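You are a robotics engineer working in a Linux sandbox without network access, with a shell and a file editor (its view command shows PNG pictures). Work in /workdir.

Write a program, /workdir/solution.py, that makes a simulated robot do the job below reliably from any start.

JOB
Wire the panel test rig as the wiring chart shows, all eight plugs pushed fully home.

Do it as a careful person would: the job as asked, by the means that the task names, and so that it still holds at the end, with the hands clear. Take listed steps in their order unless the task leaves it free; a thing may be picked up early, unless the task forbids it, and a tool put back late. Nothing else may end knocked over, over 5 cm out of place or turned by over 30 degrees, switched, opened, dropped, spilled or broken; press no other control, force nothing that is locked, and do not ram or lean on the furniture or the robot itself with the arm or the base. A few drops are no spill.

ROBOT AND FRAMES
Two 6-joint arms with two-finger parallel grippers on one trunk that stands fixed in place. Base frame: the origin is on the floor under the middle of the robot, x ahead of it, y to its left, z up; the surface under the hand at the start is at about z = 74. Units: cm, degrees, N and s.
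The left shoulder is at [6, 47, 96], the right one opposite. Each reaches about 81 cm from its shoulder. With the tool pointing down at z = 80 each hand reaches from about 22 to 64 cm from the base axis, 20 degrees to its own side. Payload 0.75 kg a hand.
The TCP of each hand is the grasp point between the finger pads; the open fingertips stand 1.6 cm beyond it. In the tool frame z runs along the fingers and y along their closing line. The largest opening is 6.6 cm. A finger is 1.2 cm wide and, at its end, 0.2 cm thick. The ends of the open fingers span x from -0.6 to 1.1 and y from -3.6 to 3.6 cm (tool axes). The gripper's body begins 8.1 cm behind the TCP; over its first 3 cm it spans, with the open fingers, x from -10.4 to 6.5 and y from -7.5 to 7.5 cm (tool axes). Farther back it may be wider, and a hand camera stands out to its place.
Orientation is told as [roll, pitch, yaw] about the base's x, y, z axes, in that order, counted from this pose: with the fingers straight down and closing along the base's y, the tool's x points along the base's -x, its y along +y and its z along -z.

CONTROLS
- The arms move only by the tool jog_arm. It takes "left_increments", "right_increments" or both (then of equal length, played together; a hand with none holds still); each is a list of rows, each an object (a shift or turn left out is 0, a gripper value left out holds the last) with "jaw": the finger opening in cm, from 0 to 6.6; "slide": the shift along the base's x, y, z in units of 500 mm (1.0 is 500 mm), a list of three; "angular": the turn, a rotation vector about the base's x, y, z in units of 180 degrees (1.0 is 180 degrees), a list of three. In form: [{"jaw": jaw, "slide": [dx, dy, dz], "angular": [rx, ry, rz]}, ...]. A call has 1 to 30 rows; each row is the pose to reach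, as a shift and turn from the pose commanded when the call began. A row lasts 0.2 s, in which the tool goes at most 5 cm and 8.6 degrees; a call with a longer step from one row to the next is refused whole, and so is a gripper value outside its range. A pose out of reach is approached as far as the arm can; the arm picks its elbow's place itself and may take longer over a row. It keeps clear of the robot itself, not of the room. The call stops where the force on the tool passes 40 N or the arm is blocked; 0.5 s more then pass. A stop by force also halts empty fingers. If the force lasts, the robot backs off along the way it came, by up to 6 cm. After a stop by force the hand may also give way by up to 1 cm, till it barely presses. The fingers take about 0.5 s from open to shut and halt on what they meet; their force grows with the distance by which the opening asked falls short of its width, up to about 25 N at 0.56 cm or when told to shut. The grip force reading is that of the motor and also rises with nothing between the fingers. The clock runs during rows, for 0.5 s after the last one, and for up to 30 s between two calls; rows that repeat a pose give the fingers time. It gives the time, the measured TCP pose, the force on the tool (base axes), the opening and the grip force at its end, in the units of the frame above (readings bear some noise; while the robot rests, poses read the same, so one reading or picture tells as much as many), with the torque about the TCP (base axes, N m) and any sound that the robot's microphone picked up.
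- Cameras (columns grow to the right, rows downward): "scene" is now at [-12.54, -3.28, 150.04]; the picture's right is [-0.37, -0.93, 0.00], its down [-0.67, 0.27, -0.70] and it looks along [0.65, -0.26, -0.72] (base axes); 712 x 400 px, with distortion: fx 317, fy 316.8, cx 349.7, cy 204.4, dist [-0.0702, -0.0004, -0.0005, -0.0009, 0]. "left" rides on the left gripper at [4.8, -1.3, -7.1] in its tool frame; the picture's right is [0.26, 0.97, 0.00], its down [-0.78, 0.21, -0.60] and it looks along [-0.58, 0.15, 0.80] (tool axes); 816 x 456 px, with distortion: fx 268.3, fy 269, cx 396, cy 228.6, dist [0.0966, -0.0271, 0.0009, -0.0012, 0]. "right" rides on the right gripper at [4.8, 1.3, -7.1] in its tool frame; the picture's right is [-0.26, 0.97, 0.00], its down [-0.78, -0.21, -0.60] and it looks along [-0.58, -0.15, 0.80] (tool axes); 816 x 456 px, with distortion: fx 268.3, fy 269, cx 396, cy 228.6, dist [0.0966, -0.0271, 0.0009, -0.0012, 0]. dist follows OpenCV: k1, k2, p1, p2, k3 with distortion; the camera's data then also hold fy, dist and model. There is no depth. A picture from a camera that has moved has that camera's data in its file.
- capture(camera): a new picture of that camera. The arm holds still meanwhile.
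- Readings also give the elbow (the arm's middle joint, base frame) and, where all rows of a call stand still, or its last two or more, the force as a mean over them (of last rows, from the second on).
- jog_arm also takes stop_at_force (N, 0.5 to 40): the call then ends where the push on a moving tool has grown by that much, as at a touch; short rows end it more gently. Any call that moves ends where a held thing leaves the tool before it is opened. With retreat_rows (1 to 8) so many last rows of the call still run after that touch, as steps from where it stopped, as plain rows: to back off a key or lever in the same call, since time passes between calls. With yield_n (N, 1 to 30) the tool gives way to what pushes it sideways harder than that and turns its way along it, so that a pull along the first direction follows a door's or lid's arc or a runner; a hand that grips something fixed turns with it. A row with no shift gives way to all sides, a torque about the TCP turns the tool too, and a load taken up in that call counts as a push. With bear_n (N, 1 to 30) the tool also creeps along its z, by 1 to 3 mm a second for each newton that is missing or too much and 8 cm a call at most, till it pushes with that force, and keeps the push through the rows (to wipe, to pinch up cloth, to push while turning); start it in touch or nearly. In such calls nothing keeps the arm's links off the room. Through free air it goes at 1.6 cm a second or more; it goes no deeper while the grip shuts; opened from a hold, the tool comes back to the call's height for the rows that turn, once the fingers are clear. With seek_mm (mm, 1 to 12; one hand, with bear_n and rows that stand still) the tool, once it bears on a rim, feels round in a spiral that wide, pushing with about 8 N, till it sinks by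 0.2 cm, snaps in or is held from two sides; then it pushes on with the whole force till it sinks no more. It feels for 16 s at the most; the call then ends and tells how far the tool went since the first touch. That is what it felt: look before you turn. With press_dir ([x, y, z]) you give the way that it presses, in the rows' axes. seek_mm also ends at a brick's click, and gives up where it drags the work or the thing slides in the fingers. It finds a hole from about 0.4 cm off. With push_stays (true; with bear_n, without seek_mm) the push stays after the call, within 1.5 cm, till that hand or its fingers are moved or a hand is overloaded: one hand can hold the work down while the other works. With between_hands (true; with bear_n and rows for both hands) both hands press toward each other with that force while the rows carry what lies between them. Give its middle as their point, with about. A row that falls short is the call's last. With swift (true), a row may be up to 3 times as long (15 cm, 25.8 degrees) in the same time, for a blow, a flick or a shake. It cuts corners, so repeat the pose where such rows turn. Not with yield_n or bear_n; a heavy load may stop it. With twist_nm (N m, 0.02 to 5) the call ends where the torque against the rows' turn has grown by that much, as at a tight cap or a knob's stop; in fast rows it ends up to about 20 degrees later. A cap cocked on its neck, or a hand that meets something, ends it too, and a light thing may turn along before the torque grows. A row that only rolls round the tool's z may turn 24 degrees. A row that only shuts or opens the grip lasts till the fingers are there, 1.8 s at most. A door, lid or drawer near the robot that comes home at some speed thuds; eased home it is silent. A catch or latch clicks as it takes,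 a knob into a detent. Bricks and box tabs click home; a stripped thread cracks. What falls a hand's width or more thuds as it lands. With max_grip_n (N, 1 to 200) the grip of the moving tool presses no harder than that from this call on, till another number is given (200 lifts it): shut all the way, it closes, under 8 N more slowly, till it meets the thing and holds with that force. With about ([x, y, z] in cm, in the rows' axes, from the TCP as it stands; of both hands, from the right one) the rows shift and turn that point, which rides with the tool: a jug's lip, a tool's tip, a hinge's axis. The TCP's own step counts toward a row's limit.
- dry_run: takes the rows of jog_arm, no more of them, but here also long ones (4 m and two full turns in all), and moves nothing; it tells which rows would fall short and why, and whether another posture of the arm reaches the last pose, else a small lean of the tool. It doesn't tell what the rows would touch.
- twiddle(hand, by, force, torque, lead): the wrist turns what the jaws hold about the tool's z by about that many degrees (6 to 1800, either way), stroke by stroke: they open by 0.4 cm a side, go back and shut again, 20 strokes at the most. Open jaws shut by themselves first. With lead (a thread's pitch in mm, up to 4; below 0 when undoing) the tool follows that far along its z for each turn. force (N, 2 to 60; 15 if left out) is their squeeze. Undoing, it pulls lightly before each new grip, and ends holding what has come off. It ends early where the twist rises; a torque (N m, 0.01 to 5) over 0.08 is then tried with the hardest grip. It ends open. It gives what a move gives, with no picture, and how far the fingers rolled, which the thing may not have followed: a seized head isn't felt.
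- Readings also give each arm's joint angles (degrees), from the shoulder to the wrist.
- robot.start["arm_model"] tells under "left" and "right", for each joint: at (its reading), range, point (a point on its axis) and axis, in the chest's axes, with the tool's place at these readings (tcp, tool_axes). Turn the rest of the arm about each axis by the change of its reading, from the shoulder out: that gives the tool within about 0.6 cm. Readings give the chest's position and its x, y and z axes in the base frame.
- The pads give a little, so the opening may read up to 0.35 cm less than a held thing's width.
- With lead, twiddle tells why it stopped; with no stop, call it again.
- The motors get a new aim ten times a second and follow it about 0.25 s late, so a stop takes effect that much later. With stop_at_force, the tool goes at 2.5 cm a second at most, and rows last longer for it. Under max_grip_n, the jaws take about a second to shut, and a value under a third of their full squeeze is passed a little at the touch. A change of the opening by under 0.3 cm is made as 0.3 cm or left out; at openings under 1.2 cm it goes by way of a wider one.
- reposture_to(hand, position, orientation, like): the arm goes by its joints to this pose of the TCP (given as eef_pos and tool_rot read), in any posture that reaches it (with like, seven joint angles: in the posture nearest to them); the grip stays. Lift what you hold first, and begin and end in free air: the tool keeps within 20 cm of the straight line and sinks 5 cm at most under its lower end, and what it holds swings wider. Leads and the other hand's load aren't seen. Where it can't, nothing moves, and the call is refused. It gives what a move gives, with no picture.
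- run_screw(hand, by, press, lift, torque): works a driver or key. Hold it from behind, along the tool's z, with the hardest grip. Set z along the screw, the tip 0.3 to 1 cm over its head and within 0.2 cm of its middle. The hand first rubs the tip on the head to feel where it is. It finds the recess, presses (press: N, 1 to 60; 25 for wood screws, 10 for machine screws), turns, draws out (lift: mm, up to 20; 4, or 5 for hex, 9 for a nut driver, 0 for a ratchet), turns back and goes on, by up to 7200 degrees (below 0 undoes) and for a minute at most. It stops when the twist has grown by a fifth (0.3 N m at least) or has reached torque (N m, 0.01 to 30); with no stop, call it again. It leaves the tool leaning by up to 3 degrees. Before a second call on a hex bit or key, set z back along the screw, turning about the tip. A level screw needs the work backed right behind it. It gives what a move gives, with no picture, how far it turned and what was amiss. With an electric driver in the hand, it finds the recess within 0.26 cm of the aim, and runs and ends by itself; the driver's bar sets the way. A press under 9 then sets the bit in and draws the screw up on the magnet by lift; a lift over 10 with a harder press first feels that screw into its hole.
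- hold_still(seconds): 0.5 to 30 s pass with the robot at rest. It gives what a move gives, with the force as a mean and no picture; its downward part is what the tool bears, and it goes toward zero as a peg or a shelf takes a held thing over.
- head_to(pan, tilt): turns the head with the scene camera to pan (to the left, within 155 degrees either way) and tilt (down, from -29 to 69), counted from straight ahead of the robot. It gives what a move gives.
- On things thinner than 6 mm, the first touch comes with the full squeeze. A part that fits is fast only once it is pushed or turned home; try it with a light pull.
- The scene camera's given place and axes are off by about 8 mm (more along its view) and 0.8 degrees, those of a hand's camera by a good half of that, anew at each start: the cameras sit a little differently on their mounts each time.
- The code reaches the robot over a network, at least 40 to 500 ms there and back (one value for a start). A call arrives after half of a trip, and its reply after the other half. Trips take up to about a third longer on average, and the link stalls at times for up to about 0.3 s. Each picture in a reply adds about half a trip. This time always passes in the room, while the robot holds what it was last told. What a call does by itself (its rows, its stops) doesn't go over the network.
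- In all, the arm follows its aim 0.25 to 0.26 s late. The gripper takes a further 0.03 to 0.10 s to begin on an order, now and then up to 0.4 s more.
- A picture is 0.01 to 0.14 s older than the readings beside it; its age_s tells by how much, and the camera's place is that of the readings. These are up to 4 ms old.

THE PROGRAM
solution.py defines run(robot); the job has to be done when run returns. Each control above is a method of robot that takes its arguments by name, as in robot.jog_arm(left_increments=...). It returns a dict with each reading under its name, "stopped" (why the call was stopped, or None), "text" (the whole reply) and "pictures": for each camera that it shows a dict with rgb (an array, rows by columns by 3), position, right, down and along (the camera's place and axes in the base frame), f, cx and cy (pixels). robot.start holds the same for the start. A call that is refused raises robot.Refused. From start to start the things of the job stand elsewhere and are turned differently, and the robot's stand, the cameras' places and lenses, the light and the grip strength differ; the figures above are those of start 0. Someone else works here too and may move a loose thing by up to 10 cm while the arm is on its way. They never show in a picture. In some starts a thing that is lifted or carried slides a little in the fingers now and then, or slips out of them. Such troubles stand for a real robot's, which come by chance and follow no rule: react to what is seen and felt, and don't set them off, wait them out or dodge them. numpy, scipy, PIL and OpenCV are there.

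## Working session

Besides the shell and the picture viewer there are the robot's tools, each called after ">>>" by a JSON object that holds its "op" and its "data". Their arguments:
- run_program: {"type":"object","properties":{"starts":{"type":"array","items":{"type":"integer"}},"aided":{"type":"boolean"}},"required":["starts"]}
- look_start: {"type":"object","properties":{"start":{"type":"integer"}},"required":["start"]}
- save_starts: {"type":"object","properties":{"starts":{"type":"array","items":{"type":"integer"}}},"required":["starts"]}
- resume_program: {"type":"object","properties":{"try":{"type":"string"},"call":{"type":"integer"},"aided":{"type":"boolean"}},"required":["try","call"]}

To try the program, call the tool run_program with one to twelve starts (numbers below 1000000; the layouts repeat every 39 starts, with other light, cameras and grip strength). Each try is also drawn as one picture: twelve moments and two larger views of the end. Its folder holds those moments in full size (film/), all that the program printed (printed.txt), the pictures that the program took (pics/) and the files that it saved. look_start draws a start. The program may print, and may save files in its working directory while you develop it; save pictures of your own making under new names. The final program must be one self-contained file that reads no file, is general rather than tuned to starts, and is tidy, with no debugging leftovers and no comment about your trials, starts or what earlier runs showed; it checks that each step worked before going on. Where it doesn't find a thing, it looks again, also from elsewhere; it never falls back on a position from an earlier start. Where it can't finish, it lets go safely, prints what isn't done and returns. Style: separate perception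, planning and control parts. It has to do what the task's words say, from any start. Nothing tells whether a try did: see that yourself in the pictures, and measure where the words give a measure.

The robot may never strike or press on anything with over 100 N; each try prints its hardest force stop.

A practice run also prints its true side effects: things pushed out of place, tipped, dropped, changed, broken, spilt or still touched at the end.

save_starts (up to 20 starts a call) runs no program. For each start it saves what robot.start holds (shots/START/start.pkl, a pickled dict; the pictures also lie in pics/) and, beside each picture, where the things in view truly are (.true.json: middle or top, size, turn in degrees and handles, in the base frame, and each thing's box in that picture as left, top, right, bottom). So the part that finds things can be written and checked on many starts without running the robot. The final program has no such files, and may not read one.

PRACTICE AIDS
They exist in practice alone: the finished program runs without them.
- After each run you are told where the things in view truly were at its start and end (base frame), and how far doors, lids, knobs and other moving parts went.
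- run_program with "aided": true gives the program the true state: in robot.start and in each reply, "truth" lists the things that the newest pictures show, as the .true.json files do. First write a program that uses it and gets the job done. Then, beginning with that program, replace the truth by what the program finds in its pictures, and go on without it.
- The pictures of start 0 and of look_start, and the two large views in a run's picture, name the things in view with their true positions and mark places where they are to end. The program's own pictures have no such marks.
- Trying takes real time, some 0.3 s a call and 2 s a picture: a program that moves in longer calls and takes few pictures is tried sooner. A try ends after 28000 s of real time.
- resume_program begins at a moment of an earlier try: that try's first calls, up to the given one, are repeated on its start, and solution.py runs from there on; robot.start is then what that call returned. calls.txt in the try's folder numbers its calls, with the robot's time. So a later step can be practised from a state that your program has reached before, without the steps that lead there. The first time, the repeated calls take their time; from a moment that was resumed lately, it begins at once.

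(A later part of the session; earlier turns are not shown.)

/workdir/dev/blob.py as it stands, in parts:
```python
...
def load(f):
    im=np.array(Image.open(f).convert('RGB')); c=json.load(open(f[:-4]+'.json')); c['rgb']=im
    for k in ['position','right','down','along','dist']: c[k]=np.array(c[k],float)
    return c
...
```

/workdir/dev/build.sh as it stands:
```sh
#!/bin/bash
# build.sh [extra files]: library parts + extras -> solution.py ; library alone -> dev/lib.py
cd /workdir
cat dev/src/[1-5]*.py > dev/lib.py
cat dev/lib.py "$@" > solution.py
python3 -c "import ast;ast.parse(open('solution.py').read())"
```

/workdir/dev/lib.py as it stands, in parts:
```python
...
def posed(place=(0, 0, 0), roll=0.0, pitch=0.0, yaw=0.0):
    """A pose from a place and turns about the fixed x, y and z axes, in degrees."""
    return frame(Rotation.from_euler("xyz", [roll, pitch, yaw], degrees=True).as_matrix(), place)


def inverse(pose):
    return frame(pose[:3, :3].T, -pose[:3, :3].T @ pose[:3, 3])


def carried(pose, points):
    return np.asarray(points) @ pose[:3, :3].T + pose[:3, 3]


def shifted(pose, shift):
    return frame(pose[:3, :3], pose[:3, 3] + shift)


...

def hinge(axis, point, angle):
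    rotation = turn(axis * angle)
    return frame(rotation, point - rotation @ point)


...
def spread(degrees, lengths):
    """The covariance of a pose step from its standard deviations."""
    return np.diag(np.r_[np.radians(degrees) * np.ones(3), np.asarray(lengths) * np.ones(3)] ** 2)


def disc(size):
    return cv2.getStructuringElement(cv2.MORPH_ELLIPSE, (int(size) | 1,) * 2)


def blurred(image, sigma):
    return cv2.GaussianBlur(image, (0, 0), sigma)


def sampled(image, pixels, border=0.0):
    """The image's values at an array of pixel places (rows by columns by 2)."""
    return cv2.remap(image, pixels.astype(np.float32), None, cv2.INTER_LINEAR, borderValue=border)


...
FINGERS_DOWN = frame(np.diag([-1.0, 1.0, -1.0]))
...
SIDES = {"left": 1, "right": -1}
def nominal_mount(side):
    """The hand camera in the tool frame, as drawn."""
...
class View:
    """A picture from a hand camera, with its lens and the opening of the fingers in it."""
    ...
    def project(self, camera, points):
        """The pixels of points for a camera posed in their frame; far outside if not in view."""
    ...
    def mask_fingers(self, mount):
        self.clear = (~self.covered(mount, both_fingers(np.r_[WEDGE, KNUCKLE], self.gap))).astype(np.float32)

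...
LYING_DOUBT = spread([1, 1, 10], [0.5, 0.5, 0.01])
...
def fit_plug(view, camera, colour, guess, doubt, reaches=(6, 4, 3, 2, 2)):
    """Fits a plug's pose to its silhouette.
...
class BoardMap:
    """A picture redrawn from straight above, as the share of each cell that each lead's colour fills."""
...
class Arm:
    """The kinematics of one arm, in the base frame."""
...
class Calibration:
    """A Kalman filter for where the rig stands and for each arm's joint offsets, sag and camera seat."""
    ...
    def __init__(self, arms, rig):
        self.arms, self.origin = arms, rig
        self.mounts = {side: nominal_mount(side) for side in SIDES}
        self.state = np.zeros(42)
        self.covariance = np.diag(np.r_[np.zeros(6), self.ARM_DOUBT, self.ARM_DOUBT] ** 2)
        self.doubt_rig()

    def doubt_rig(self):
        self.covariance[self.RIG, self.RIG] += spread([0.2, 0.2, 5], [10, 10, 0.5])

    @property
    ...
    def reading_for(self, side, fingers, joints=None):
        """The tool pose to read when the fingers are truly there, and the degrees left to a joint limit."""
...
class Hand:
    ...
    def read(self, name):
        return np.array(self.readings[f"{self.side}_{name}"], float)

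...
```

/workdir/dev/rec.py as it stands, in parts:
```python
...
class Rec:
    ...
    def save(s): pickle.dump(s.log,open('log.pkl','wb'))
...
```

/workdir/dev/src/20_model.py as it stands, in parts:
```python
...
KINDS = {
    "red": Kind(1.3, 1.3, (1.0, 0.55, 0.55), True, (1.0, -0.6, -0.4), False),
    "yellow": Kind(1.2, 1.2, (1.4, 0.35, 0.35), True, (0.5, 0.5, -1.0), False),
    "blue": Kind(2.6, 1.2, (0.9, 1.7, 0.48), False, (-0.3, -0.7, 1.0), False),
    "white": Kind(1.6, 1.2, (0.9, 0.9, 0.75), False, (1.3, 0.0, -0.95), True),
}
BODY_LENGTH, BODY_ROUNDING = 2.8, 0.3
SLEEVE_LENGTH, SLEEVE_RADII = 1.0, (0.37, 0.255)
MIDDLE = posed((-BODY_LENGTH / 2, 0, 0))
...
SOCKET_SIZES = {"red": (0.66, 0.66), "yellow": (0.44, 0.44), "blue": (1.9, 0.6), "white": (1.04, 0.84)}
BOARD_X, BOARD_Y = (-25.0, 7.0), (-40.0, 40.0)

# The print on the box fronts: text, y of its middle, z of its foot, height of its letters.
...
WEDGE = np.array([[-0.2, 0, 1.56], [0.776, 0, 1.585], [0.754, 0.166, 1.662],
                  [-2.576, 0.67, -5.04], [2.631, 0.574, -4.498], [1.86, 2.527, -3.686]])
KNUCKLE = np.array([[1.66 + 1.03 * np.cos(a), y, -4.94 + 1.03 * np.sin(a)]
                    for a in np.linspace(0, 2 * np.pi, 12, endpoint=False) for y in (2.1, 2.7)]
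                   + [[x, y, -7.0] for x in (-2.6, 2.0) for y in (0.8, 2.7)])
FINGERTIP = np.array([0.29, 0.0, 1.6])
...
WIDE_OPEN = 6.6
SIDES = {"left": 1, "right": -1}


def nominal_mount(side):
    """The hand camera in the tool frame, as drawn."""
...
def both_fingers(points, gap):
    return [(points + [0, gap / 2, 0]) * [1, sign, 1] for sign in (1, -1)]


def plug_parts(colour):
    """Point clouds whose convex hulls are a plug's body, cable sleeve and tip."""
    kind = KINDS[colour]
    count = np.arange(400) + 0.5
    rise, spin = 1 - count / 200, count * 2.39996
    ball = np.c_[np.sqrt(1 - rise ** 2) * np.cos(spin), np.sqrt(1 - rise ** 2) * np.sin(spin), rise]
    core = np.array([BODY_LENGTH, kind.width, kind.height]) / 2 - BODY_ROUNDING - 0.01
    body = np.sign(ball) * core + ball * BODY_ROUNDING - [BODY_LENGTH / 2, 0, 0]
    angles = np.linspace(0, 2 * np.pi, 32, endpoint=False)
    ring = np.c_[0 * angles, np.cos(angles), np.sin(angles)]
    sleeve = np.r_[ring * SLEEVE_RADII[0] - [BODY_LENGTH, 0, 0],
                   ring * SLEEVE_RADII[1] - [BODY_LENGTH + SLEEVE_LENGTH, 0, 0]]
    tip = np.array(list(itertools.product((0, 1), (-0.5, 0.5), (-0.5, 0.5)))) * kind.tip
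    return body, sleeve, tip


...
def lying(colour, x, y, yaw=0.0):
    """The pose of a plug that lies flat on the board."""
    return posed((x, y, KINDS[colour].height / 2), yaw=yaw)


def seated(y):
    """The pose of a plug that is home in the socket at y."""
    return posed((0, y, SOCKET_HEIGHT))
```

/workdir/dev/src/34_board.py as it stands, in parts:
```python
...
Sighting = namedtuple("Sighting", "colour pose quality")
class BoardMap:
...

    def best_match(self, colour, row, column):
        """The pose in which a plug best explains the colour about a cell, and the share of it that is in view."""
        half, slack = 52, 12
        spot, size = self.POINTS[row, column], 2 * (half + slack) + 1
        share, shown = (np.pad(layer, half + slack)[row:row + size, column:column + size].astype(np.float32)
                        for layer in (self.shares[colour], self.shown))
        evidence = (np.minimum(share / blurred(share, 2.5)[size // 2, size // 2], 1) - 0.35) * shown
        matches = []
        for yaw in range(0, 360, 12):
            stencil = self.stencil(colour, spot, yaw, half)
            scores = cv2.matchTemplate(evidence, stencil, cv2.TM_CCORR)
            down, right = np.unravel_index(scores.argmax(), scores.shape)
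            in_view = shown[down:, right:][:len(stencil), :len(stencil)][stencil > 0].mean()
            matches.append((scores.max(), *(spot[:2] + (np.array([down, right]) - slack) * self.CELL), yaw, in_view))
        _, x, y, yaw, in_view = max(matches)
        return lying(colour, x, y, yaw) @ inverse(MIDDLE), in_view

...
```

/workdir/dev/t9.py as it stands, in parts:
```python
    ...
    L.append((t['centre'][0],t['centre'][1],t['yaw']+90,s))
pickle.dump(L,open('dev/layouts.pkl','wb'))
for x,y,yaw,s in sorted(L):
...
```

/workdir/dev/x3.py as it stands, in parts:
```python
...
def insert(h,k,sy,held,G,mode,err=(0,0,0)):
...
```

```bash
cd /workdir && cat > dev/t15.py <<'EOF'
import sys,pickle,time; sys.path.insert(0,'dev')
from lib import *
from PIL import Image
st=pickle.load(open('shots/0/start.pkl','rb'))
V={s:View(st['pictures'][s],6.6) for s in SIDES}
for s in SIDES: V[s].mask_fingers(nominal_mount(s)); V[s].u=cv2.erode(V[s].clear,disc(7),borderValue=0)
P=BoardMap.POINTS[::4,::4]; want=(P[...,0]>-21)&(P[...,0]<-2.5)&(abs(P[...,1])<37)
def cover(x,z,pitch,yaw,ry,by=24):
    o=[]
    for s,g in SIDES.items():
        cam=posed((x,g*by-ry,z),pitch=pitch,yaw=g*yaw)@FINGERS_DOWN@nominal_mount(s)
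        ray=P-cam[:3,3]; ok=np.hypot(ray[...,0],ray[...,1])<-ray[...,2]*1.15
        o.append((sampled(V[s].u,V[s].project(cam,P))>.99)&ok)
    return o
R=[]
for z in (22,26,30,34):
  best=max((min((lambda o:(o[0]|o[1])[want].mean())(cover(x,z,p,yaw,ry)) for ry in (-2,-12,-22)),x,z,p,yaw) for x in (-22,-20,-18,-16,-14) for p in (5,0,-5,-10) for yaw in (0,-8,-15,-25,-35))
  print(best); R.append(np.hstack([np.stack([o[0]*200,o[1]*200,want*120],-1)[::-1,::-1] for ry in (-2,-12,-22) for o in [cover(*best[1:],ry)]]))
Image.fromarray(cv2.resize(np.vstack(R).astype(np.uint8),None,fx=2,fy=2)).save('view/a.png')
EOF
python3 dev/t15.py
```

```text
(np.float64(0.7887191539365452), -14, 22, 5, -15)
(np.float64(0.8944770857814336), -16, 26, 0, -8)
(np.float64(0.9673325499412456), -22, 30, -10, -8)
(np.float64(0.9894242068155111), -20, 34, -5, -8)
```

View /workdir/view/a.png

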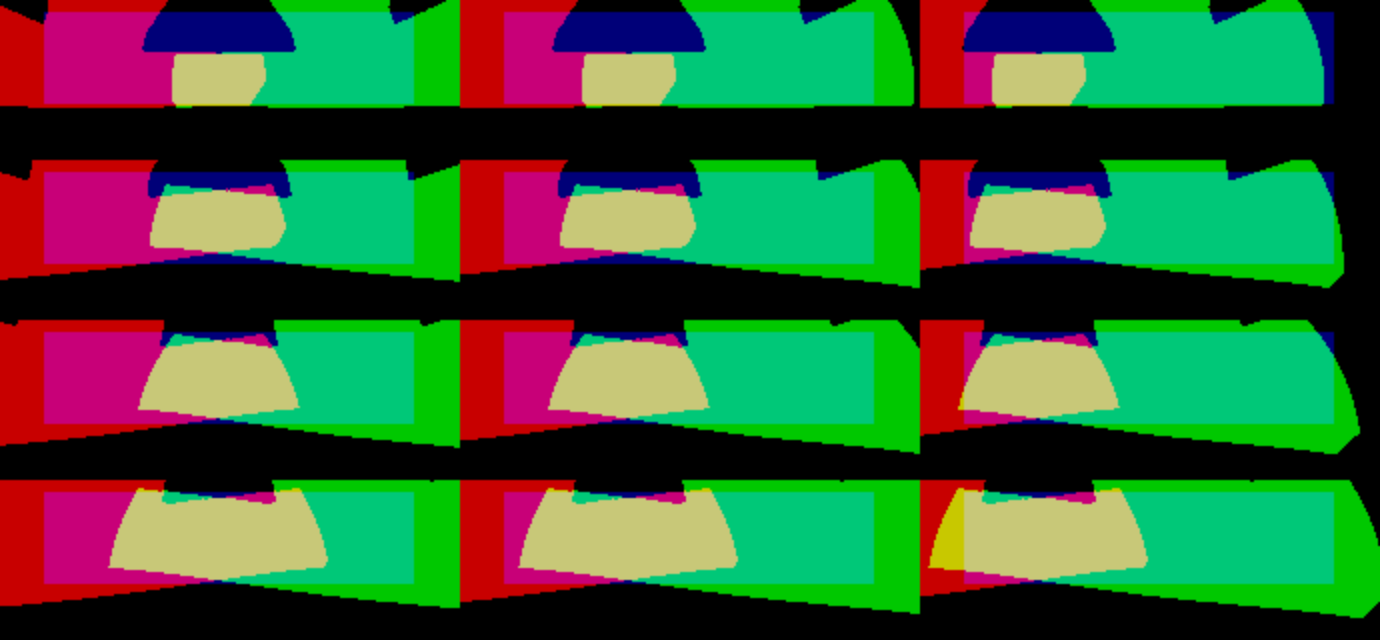

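```bash
cd /workdir && python3 - <<'EOF'
p='/workdir/dev/src/34_board.py'; s=open(p).read()
a=s.index('    def best_match(')
s=s[:a]+'''    def plug_near(self, colour, spot):
        """The plug that best explains the colour about a spot, if one does and it is in full view."""
        half, slack = 52, 12
        row, column = np.clip(np.round((spot - self.CORNER)[:2] / self.CELL), 0, np.array(self.SIZE) - 1).astype(int)
        spot, size = self.POINTS[row, column], 2 * (half + slack) + 1
        share, shown = (np.pad(layer, half + slack)[row:row + size, column:column + size].astype(np.float32)
                        for layer in (self.shares[colour], self.shown))
        level = max(blurred(share, 2.5)[half:-half, half:-half].max(), 0.3)
        evidence = (np.minimum(share / level, 1) - 0.35) * shown
        matches = []
        for yaw in range(0, 360, 12):
            stencil = self.stencil(colour, spot, yaw, half)
            scores = cv2.matchTemplate(evidence.astype(np.float32), stencil, cv2.TM_CCORR)
            down, right = np.unravel_index(scores.argmax(), scores.shape)
            in_view = shown[down:, right:][:len(stencil), :len(stencil)][stencil > 0].mean()
            matches.append((scores.max(), *(spot[:2] + (np.array([down, right]) - slack) * self.CELL), yaw, in_view))
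        score, x, y, yaw, in_view = max(matches)
        pose, quality = fit_plug(self.view, self.view.pose, colour, lying(colour, x, y, yaw) @ inverse(MIDDLE),
                                 LYING_DOUBT, (5, 3, 2, 2))
        if score > 0 and quality > 0.5 and in_view > 0.85:
            return Sighting(colour, pose, quality)

    def plugs(self, colour):
        """The plugs of one colour that lie in view."""
        kernel = disc(12).astype(np.float32)
        fullness = cv2.filter2D(self.shares[colour], -1, kernel / kernel.sum())
        found = []
        for _ in range(5):
            if fullness.max() < 0.5:
                break
            spot = self.POINTS[np.unravel_index(fullness.argmax(), fullness.shape)]
            fullness[np.linalg.norm(self.POINTS - spot, axis=2) < 1.2] = 0
            plug = self.plug_near(colour, spot)
            if plug:
                found.append(plug)
                local = np.abs(carried(inverse(plug.pose @ MIDDLE), self.POINTS))
                fullness[(local[..., 0] < 2.8) & (local[..., 1] < KINDS[colour].width / 2 + 0.7)] = 0
        return found


class Survey:
    """What several pictures of the board show together: the loose plugs, and the cells that each lead covers."""

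    def __init__(self):
        self.sightings = []
        self.covers = {colour: np.zeros(BoardMap.SIZE, bool) for colour in KINDS}
        self.shown = np.zeros(BoardMap.SIZE, bool)

    def add(self, board):
        self.shown |= board.shown
        for colour in KINDS:
            self.covers[colour] |= board.shares[colour] > 0.35
            self.sightings += board.plugs(colour)

    def loose(self, colour, count=2):
        """The poses of the so many most certain plugs of a colour, from left to right."""
        poses = []
        for plug in sorted(self.sightings, key=lambda plug: -plug.quality):
            if plug.colour == colour and all(apart(plug.pose @ MIDDLE, pose @ MIDDLE) > 1.2 for pose in poses):
                poses.append(plug.pose)
        return sorted(poses[:count], key=lambda pose: -pose[1, 3])


'''
open(p,'w').write(s)
p='/workdir/dev/src/10_head.py'; s=open(p).read()
s=s.replace('''def hinge(''','''def apart(pose, other):
    return np.linalg.norm(pose[:3, 3] - other[:3, 3])


def hinge(''')
open(p,'w').write(s)
EOF
cat > dev/src/45_plan.py <<'EOF'
# ======================================================================================
# Planning
# ======================================================================================

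# One plug taken by one hand to a goal: into the socket at that end of its lead, or (end None) onto the board.
Move = namedtuple("Move", "colour side plug grip goal end")


def grip_pose(lean):
    """The tool in a plug's frame: from above, leaning back by so many degrees, the fingertips below the axis."""
    tool = posed(pitch=-lean) @ FINGERS_DOWN
    return shifted(tool, np.array([-1.7, 0, -0.3]) - carried(tool, FINGERTIP))


def work_order(survey):
    """The stages of the job: a colour and the ends to plug in.

    Plugs that lie before their sockets go first.  After them comes, each time, the lead
    that is laid over the least of what still has to travel.
    """
    ways = {(colour, end): (plug[1, 3], abs(plug[1, 3] - CHART[colour][end][1]))
            for colour in CHART for end, plug in enumerate(survey.loose(colour))}
    stages = [(colour, (end,)) for (colour, end), (_, way) in ways.items() if way < 8]
    ways = {key: entry for key, entry in ways.items() if entry[1] >= 8}
    left = list(CHART)

    def buried(colour):
        (_, high), (_, low) = CHART[colour]
        return sum(way for (other, _), (y, way) in ways.items() if other != colour and other in left and low < y < high)

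    while left:
        left.remove(colour := min(left, key=buried))
        stages.append((colour, (0, 1)))
    return stages


class Planner:
    """Finds the cheapest chain of moves that takes a lead to its sockets, and gives the first of them."""

    LEANS = {20: 0.0, 30: 0.2, 0: 0.3}      # of the tool, with their costs
    ROLLS = {0: 0.0, 15: 0.1, 30: 0.3}      # of a round plug in its socket
    EASY_REACH, FULL_REACH = 54.0, 58.6     # from the shoulder to the wrist
    EASY_SPAN, FULL_SPAN = 21.0, 26.5       # between the two plugs of a lead
    SITES = list(itertools.product(np.arange(-6.5, -17, -2.5), np.arange(-36, 36.1, 1.5)))

    def __init__(self, calibration):
        self.calibration = calibration

    def effort(self, side, tools):
        """The cost of each true tool pose for one arm; infinite if out of reach or in the way of something."""
        rig = self.calibration.rig
        hand = np.einsum("nij,pj->npi", tools[:, :3, :3], HAND) + tools[:, None, :3, 3]
        at_base = carried(rig, hand)
        blocked = (hand[..., 0] > -0.6) & (hand[..., 2] < BOX_HEIGHT + 0.6)
        blocked |= (at_base[..., 0] < PLATE_FRONT + 1.5) & (at_base[..., 2] < PLATE_TOP + 1.5)
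        wrists = carried(rig, tools[:, :3, 3] - WRIST * tools[:, :3, 2])
        reach = np.linalg.norm(wrists - self.calibration.arms[side].points[1], axis=1)
        strain = np.maximum(reach - self.EASY_REACH, 0) / (self.FULL_REACH - self.EASY_REACH)
        return np.where((strain < 1) & ~blocked.any(1), 0.6 * strain ** 2, np.inf)

    def clutter(self, colour, survey):
        """The cost of each site on the board, from what else lies there."""
        others = np.any([cover for other, cover in survey.covers.items() if other != colour], 0)
        layer = (others + 0.03 * ~survey.shown).astype(np.float32)
        area = cv2.boxFilter(layer, -1, (int(10 * KINDS[colour].width) + 34, 56), normalize=False) * BoardMap.CELL ** 2
        middles = np.array(self.SITES) + MIDDLE[:2, 3]
        costs = 0.5 * area[tuple(np.round((middles - BoardMap.CORNER[:2]) / BoardMap.CELL).astype(int).T)]
        for plug in survey.sightings:
            if plug.colour != colour:
                costs[np.linalg.norm(middles - (plug.pose @ MIDDLE)[:2, 3], axis=1) < 4.5] = np.inf
        return costs + 0.01 * np.abs(middles[:, 0] + 8)

    def pairing(self, places):
        """The cost of each pair of places for the left and the right plug of a lead."""
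        tails = places[:, :3, 3] - (BODY_LENGTH + SLEEVE_LENGTH) * places[:, :3, 0]
        span = np.linalg.norm(tails[:, None] - tails[None], axis=2)
        strain = np.maximum(span - self.EASY_SPAN, 0) / (self.FULL_SPAN - self.EASY_SPAN)
        crossed = tails[:, None, 1] < tails[None, :, 1] + 4.4
        return np.where((strain < 1) & (span > 4.4), 0.6 * strain ** 2 + 1.5 * crossed, np.inf)

    def next_move(self, colour, plugs, ends, survey):
        """Plugs are the poses of the left and right plug, None if it is home; ends are those to plug in."""
        sockets = [seated(y) for _, y in CHART[colour]]
        places = np.array(sockets + [sockets[end] if plug is None else plug for end, plug in enumerate(plugs)]
                          + [lying(colour, x, y) for x, y in self.SITES])
        pairing, clutter = self.pairing(places), self.clutter(colour, survey)
        ways = []
        for side, (lean, cost) in itertools.product(SIDES, self.LEANS.items()):
            grip = grip_pose(lean)
            take = self.effort(side, places @ grip)
            goals, leave = places.copy(), np.r_[[np.inf] * 4, take[4:] + clutter]
            for end, (roll, extra) in itertools.product((0, 1), self.ROLLS.items()):
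                goal = sockets[end] @ posed(roll=-roll * SIDES[side])
                effort = self.effort(side, (goal @ grip)[None])[0] + extra
                if effort < leave[end] and (KINDS[colour].round or not roll):
                    goals[end], leave[end] = goal, effort
                if not roll and self.calibration.reading_for(side, places[2 + end] @ grip)[1] < 2:
                    take[2 + end] = np.inf
            take[:2] = np.inf
            ways.append((side, grip, goals, take + cost + 1, [np.where(np.arange(len(leave)) == 1 - end, np.inf, leave)
                                                              for end in (0, 1)]))

        done = np.ones(pairing.shape, bool)
        for end in ends:
            done &= np.expand_dims(np.arange(len(places)) == end, 1 - end)
        remaining = np.where(done, 0.0, np.inf)
        for _ in range(8):
            after = remaining + pairing
            for _, _, _, take, leave in ways:
                remaining = np.minimum(remaining, take[:, None] + (leave[0][:, None] + after).min(0)[None])
                remaining = np.minimum(remaining, take[None] + (leave[1][None] + after).min(1)[:, None])

        now = [end if plug is None else 2 + end for end, plug in enumerate(plugs)]
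        after, best = remaining + pairing, (np.inf, None)
        for (side, grip, goals, take, leave), end in itertools.product(ways, (0, 1)):
            costs = take[now[end]] + leave[end] + (after[now[0]] if end else after[:, now[1]])
            goal = costs.argmin()
            if costs[goal] < best[0]:
                best = costs[goal], Move(colour, side, plugs[end], grip, goals[goal], end if goal == end else None)
        return best[1]


EOF
python3 - <<'EOF'
p='/workdir/dev/src/20_model.py'; s=open(p).read()
s=s.replace("BOARD_X, BOARD_Y = (-25.0, 7.0), (-40.0, 40.0)\n","BOX_HEIGHT = 7.6\n")
s=s.replace('''SIDES = {"left": 1, "right": -1}
''','''SIDES = {"left": 1, "right": -1}
WRIST = 20.0                        # behind the TCP
PLATE_FRONT, PLATE_TOP = 21.0, 83.3  # the plate that the arms stand on, in the base frame
''')
s=s.replace('''def plug_parts(''','''HAND = np.concatenate(both_fingers(np.r_[WEDGE, (WEDGE[:3] + WEDGE[3:]) / 2, KNUCKLE], 3.0)
                      + [list(itertools.product((-10.4, 6.5), (-7.5, 7.5), (-8.1, -11.1)))])


def plug_parts(''')
open(p,'w').write(s)
p='/workdir/dev/src/40_arm.py'; s=open(p).read()
s=s.replace('''    def doubt_rig(self):
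        self.covariance[self.RIG, self.RIG] += spread([0.2, 0.2, 5], [10, 10, 0.5])
''','''    def doubt_rig(self, distance):
        """Allows for the rig having slid by about so many cm."""
        self.covariance[self.RIG, self.RIG] += spread([0, 0, min(1.5 * distance, 5)], [distance, distance, 0])
''')
s=s.replace('''        self.covariance = np.diag(np.r_[np.zeros(6), self.ARM_DOUBT, self.ARM_DOUBT] ** 2)
        self.doubt_rig()
''','''        self.covariance = np.diag(np.r_[0.003, 0.003, 0, 0, 0, 0.5, self.ARM_DOUBT, self.ARM_DOUBT] ** 2)
''')
open(p,'w').write(s)
EOF
dev/build.sh; cat > dev/t16.py <<'EOF'
import sys,pickle,time; sys.path.insert(0,'dev')
from lib import *
st=pickle.load(open('shots/0/start.pkl','rb')); arms={s:Arm(st,s) for s in SIDES}
Y={'blue':(31.5,22.5),'red':(13.5,4.5),'white':(-4.5,-13.5),'yellow':(-22.5,-31.5)}
def survey(P):
    S=Survey(); S.shown[:]=True
    for k,pp in P.items():
        for e,p in enumerate(pp):
            if p is not None: S.sightings.append(Sighting(k,p,1))
        t=[(seated(CHART[k][e][1]) if p is None else p)[:2,3] for e,p in enumerate(pp)]; d=max((33-abs(t[0][1]-t[1][1]))/2,2); x=(t[0][0]+t[1][0])/2-3.8-d
        im=np.zeros(BoardMap.SIZE,np.uint8); pts=np.array([t[0],[x,t[0][1]],[x,t[1][1]],t[1]]); cv2.polylines(im,[((pts-BoardMap.CORNER[:2])*10)[:,::-1].astype(np.int32)],False,1,5); S.covers[k]=im>0
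    return S
for x,y,yaw,s in sorted(pickle.load(open('dev/layouts.pkl','rb')))[::2]:
    C=Calibration(arms,posed((x,y,75),yaw=yaw)@posed((8.95,0,0))); PL=Planner(C); t0=time.time()
    P={k:[lying(k,-6.46,y) for y in Y[k]] for k in Y}; o=''; n=0
    for k,ends in work_order(survey(P)):
        while any(P[k][e] is not None for e in ends):
            m=PL.next_move(k,P[k],ends,survey(P)); n+=1
            if m is None: o+=' FAIL'; break
            e=[p is m.plug for p in P[k]].index(True); P[k][e]=None if m.end is not None else m.goal
            lean=np.degrees(np.arcsin(m.grip[0,2])); roll=np.degrees(np.arcsin(m.goal[2,1]))
            o+=f" {k[0]}{e}{m.side[0].upper()}{'' if round(lean)==20 else '/%.0f'%lean}"+(f'({m.goal[0,3]:.0f},{m.goal[1,3]:.0f})' if m.end is None else '!'+('r%.0f'%roll if roll else ''))
    print(f'{s:2d} {x:4.1f} {y:5.1f} n={n} {(time.time()-t0)/n:.2f}s',o)
EOF
python3 dev/t16.py
```

```text
11 32.8 -12.5 n=11 0.15s  r1R! w0R! b1L(-6,18) b0L(-6,6) b1R! b0R! r0L! y1R(-6,-4) y0R!r15 y1R! w1R!
 7 33.7 -16.1 n=11 0.15s  r1R! w0R! b1L(-6,18) b0L(-9,22) b0R! b1R! r0L! y1R(-6,-4) y0R!r15 y1R! w1R!
24 33.8 -16.1 n=11 0.15s  r1R! w0R! b1L(-6,18) b0L(-9,22) b0R! b1R! r0L! y1R(-6,-4) y0R!r15 y1R! w1R!
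21 36.7  -2.8 n=12 0.15s  r1L! w0R! b0L(-6,3) b1L(-12,-2) b1R! b0R! r0L! y1R(-6,-4) y0R(-6,3) y0L! y1R!r15 w1R!
 4 36.9  -6.8 n=11 0.16s  r1L! w0R! b0L(-6,4) b1L(-12,0) b1R! b0R! r0L! y1R(-6,-4) y0R!r30 y1R! w1R!
25 37.8 -17.5 n=11 0.16s  r1R! w0R! b1L(-6,18) b0L(-12,22) b0R! b1R! r0L! y1R(-6,-4) y0R!r15 y1R! w1R!
26 37.8 -12.5 n=11 0.16s  r1R! w0R! b1L(-12,18) b0L/30(-9,4) b1R! b0R! r0L! y1R(-6,-4) y0R!r30 y1R! w1R!
12 37.8 -11.0 n=11 0.17s  r1R! w0R! b1L(-12,18) b0L/30(-9,4) b1R! b0R! r0L! y1R(-6,-4) y0R!r30 y1R! w1R!
16 38.2 -12.7 n=11 0.16s  r1R! w0R! b1L(-12,18) b0L/30(-9,4) b1R! b0R! r0L! y1R(-6,-4) y0R!r30 y1R! w1R!
10 38.5 -16.2 n=11 0.17s  r1R! w0R! b1L(-9,18) b0L(-14,22) b0R! b1R! r0L! y1R(-6,-4) y0R!r15 y1R! w1R!
17 41.7 -12.6 n=11 0.17s  r1R!r15 w0R! b1L(-12,16) b0L(-16,21) b0R! b1R! r0L! y1R(-6,-4) y0R!r30 y1R! w1R!
28 42.1  -7.2 n=12 0.17s  r1R!r30 w0R! b0L(-9,4) b1L(-16,0) b1R! b0R! r0L! y1R(-6,-4) y0R(-14,9) y1R!r15 y0L! w1R!
 1 42.7  -7.0 n=12 0.17s  r1R!r30 w0R! b0L(-9,4) b1L(-16,0) b1R! b0R! r0L! y1R(-6,-4) y0R(-14,9) y1R!r15 y0L! w1R!
14 42.8  -2.5 n=12 0.17s  r1L! w0R! b0L(-9,3) b1L(-16,-2) b1R! b0R/30! r0L! y1R(-6,-4) y0R(-12,3) y0L! y1R!r30 w1R!
30 46.9 -16.8 n=12 0.20s  r1R!r15 w0R! b1L(-12,18) b0L(-16,22) b0R/30! b1R/30! r0R(-14,16) r0L! y1R(-6,-4) y0R!r30 y1R! w1R!
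15 47.3 -22.2 n=10 0.20s  r1R! w0R! b0L(-16,27) b0R! b1R/30! r0R/30!r30 y1R(-6,-4) y0R!r15 y1R! w1R!
 3 47.8 -22.5 n=10 0.20s  r1R! w0R! b0L(-16,27) b0R/30! b1R/30! r0R/30!r30 y1R(-6,-4) y0R!r15 y1R! w1R!
13 47.8 -17.5 n=12 0.19s  r1R!r15 w0R! b1L(-14,18) b0L(-16,22) b0R/30! b1R! r0R(-16,18) r0L!r-15 y1R(-6,-4) y0R!r30 y1R! w1R!
 0 49.1 -21.3 n=12 0.19s  r1R! w0R! b1L/30(-14,18) b0L(-16,22) b0R! b1R! r0R(-16,21) r0L!r-15 y1R(-6,-4) y0R!r30 y1R! w1R!
19 49.9 -21.0 n=12 0.18s  r1R!r15 w0R! b1L/30(-14,18) b0L(-16,22) b0R! b1R! r0R(-16,21) r0L!r-15 y1R(-6,-4) y0R!r30 y1R! w1R!
```

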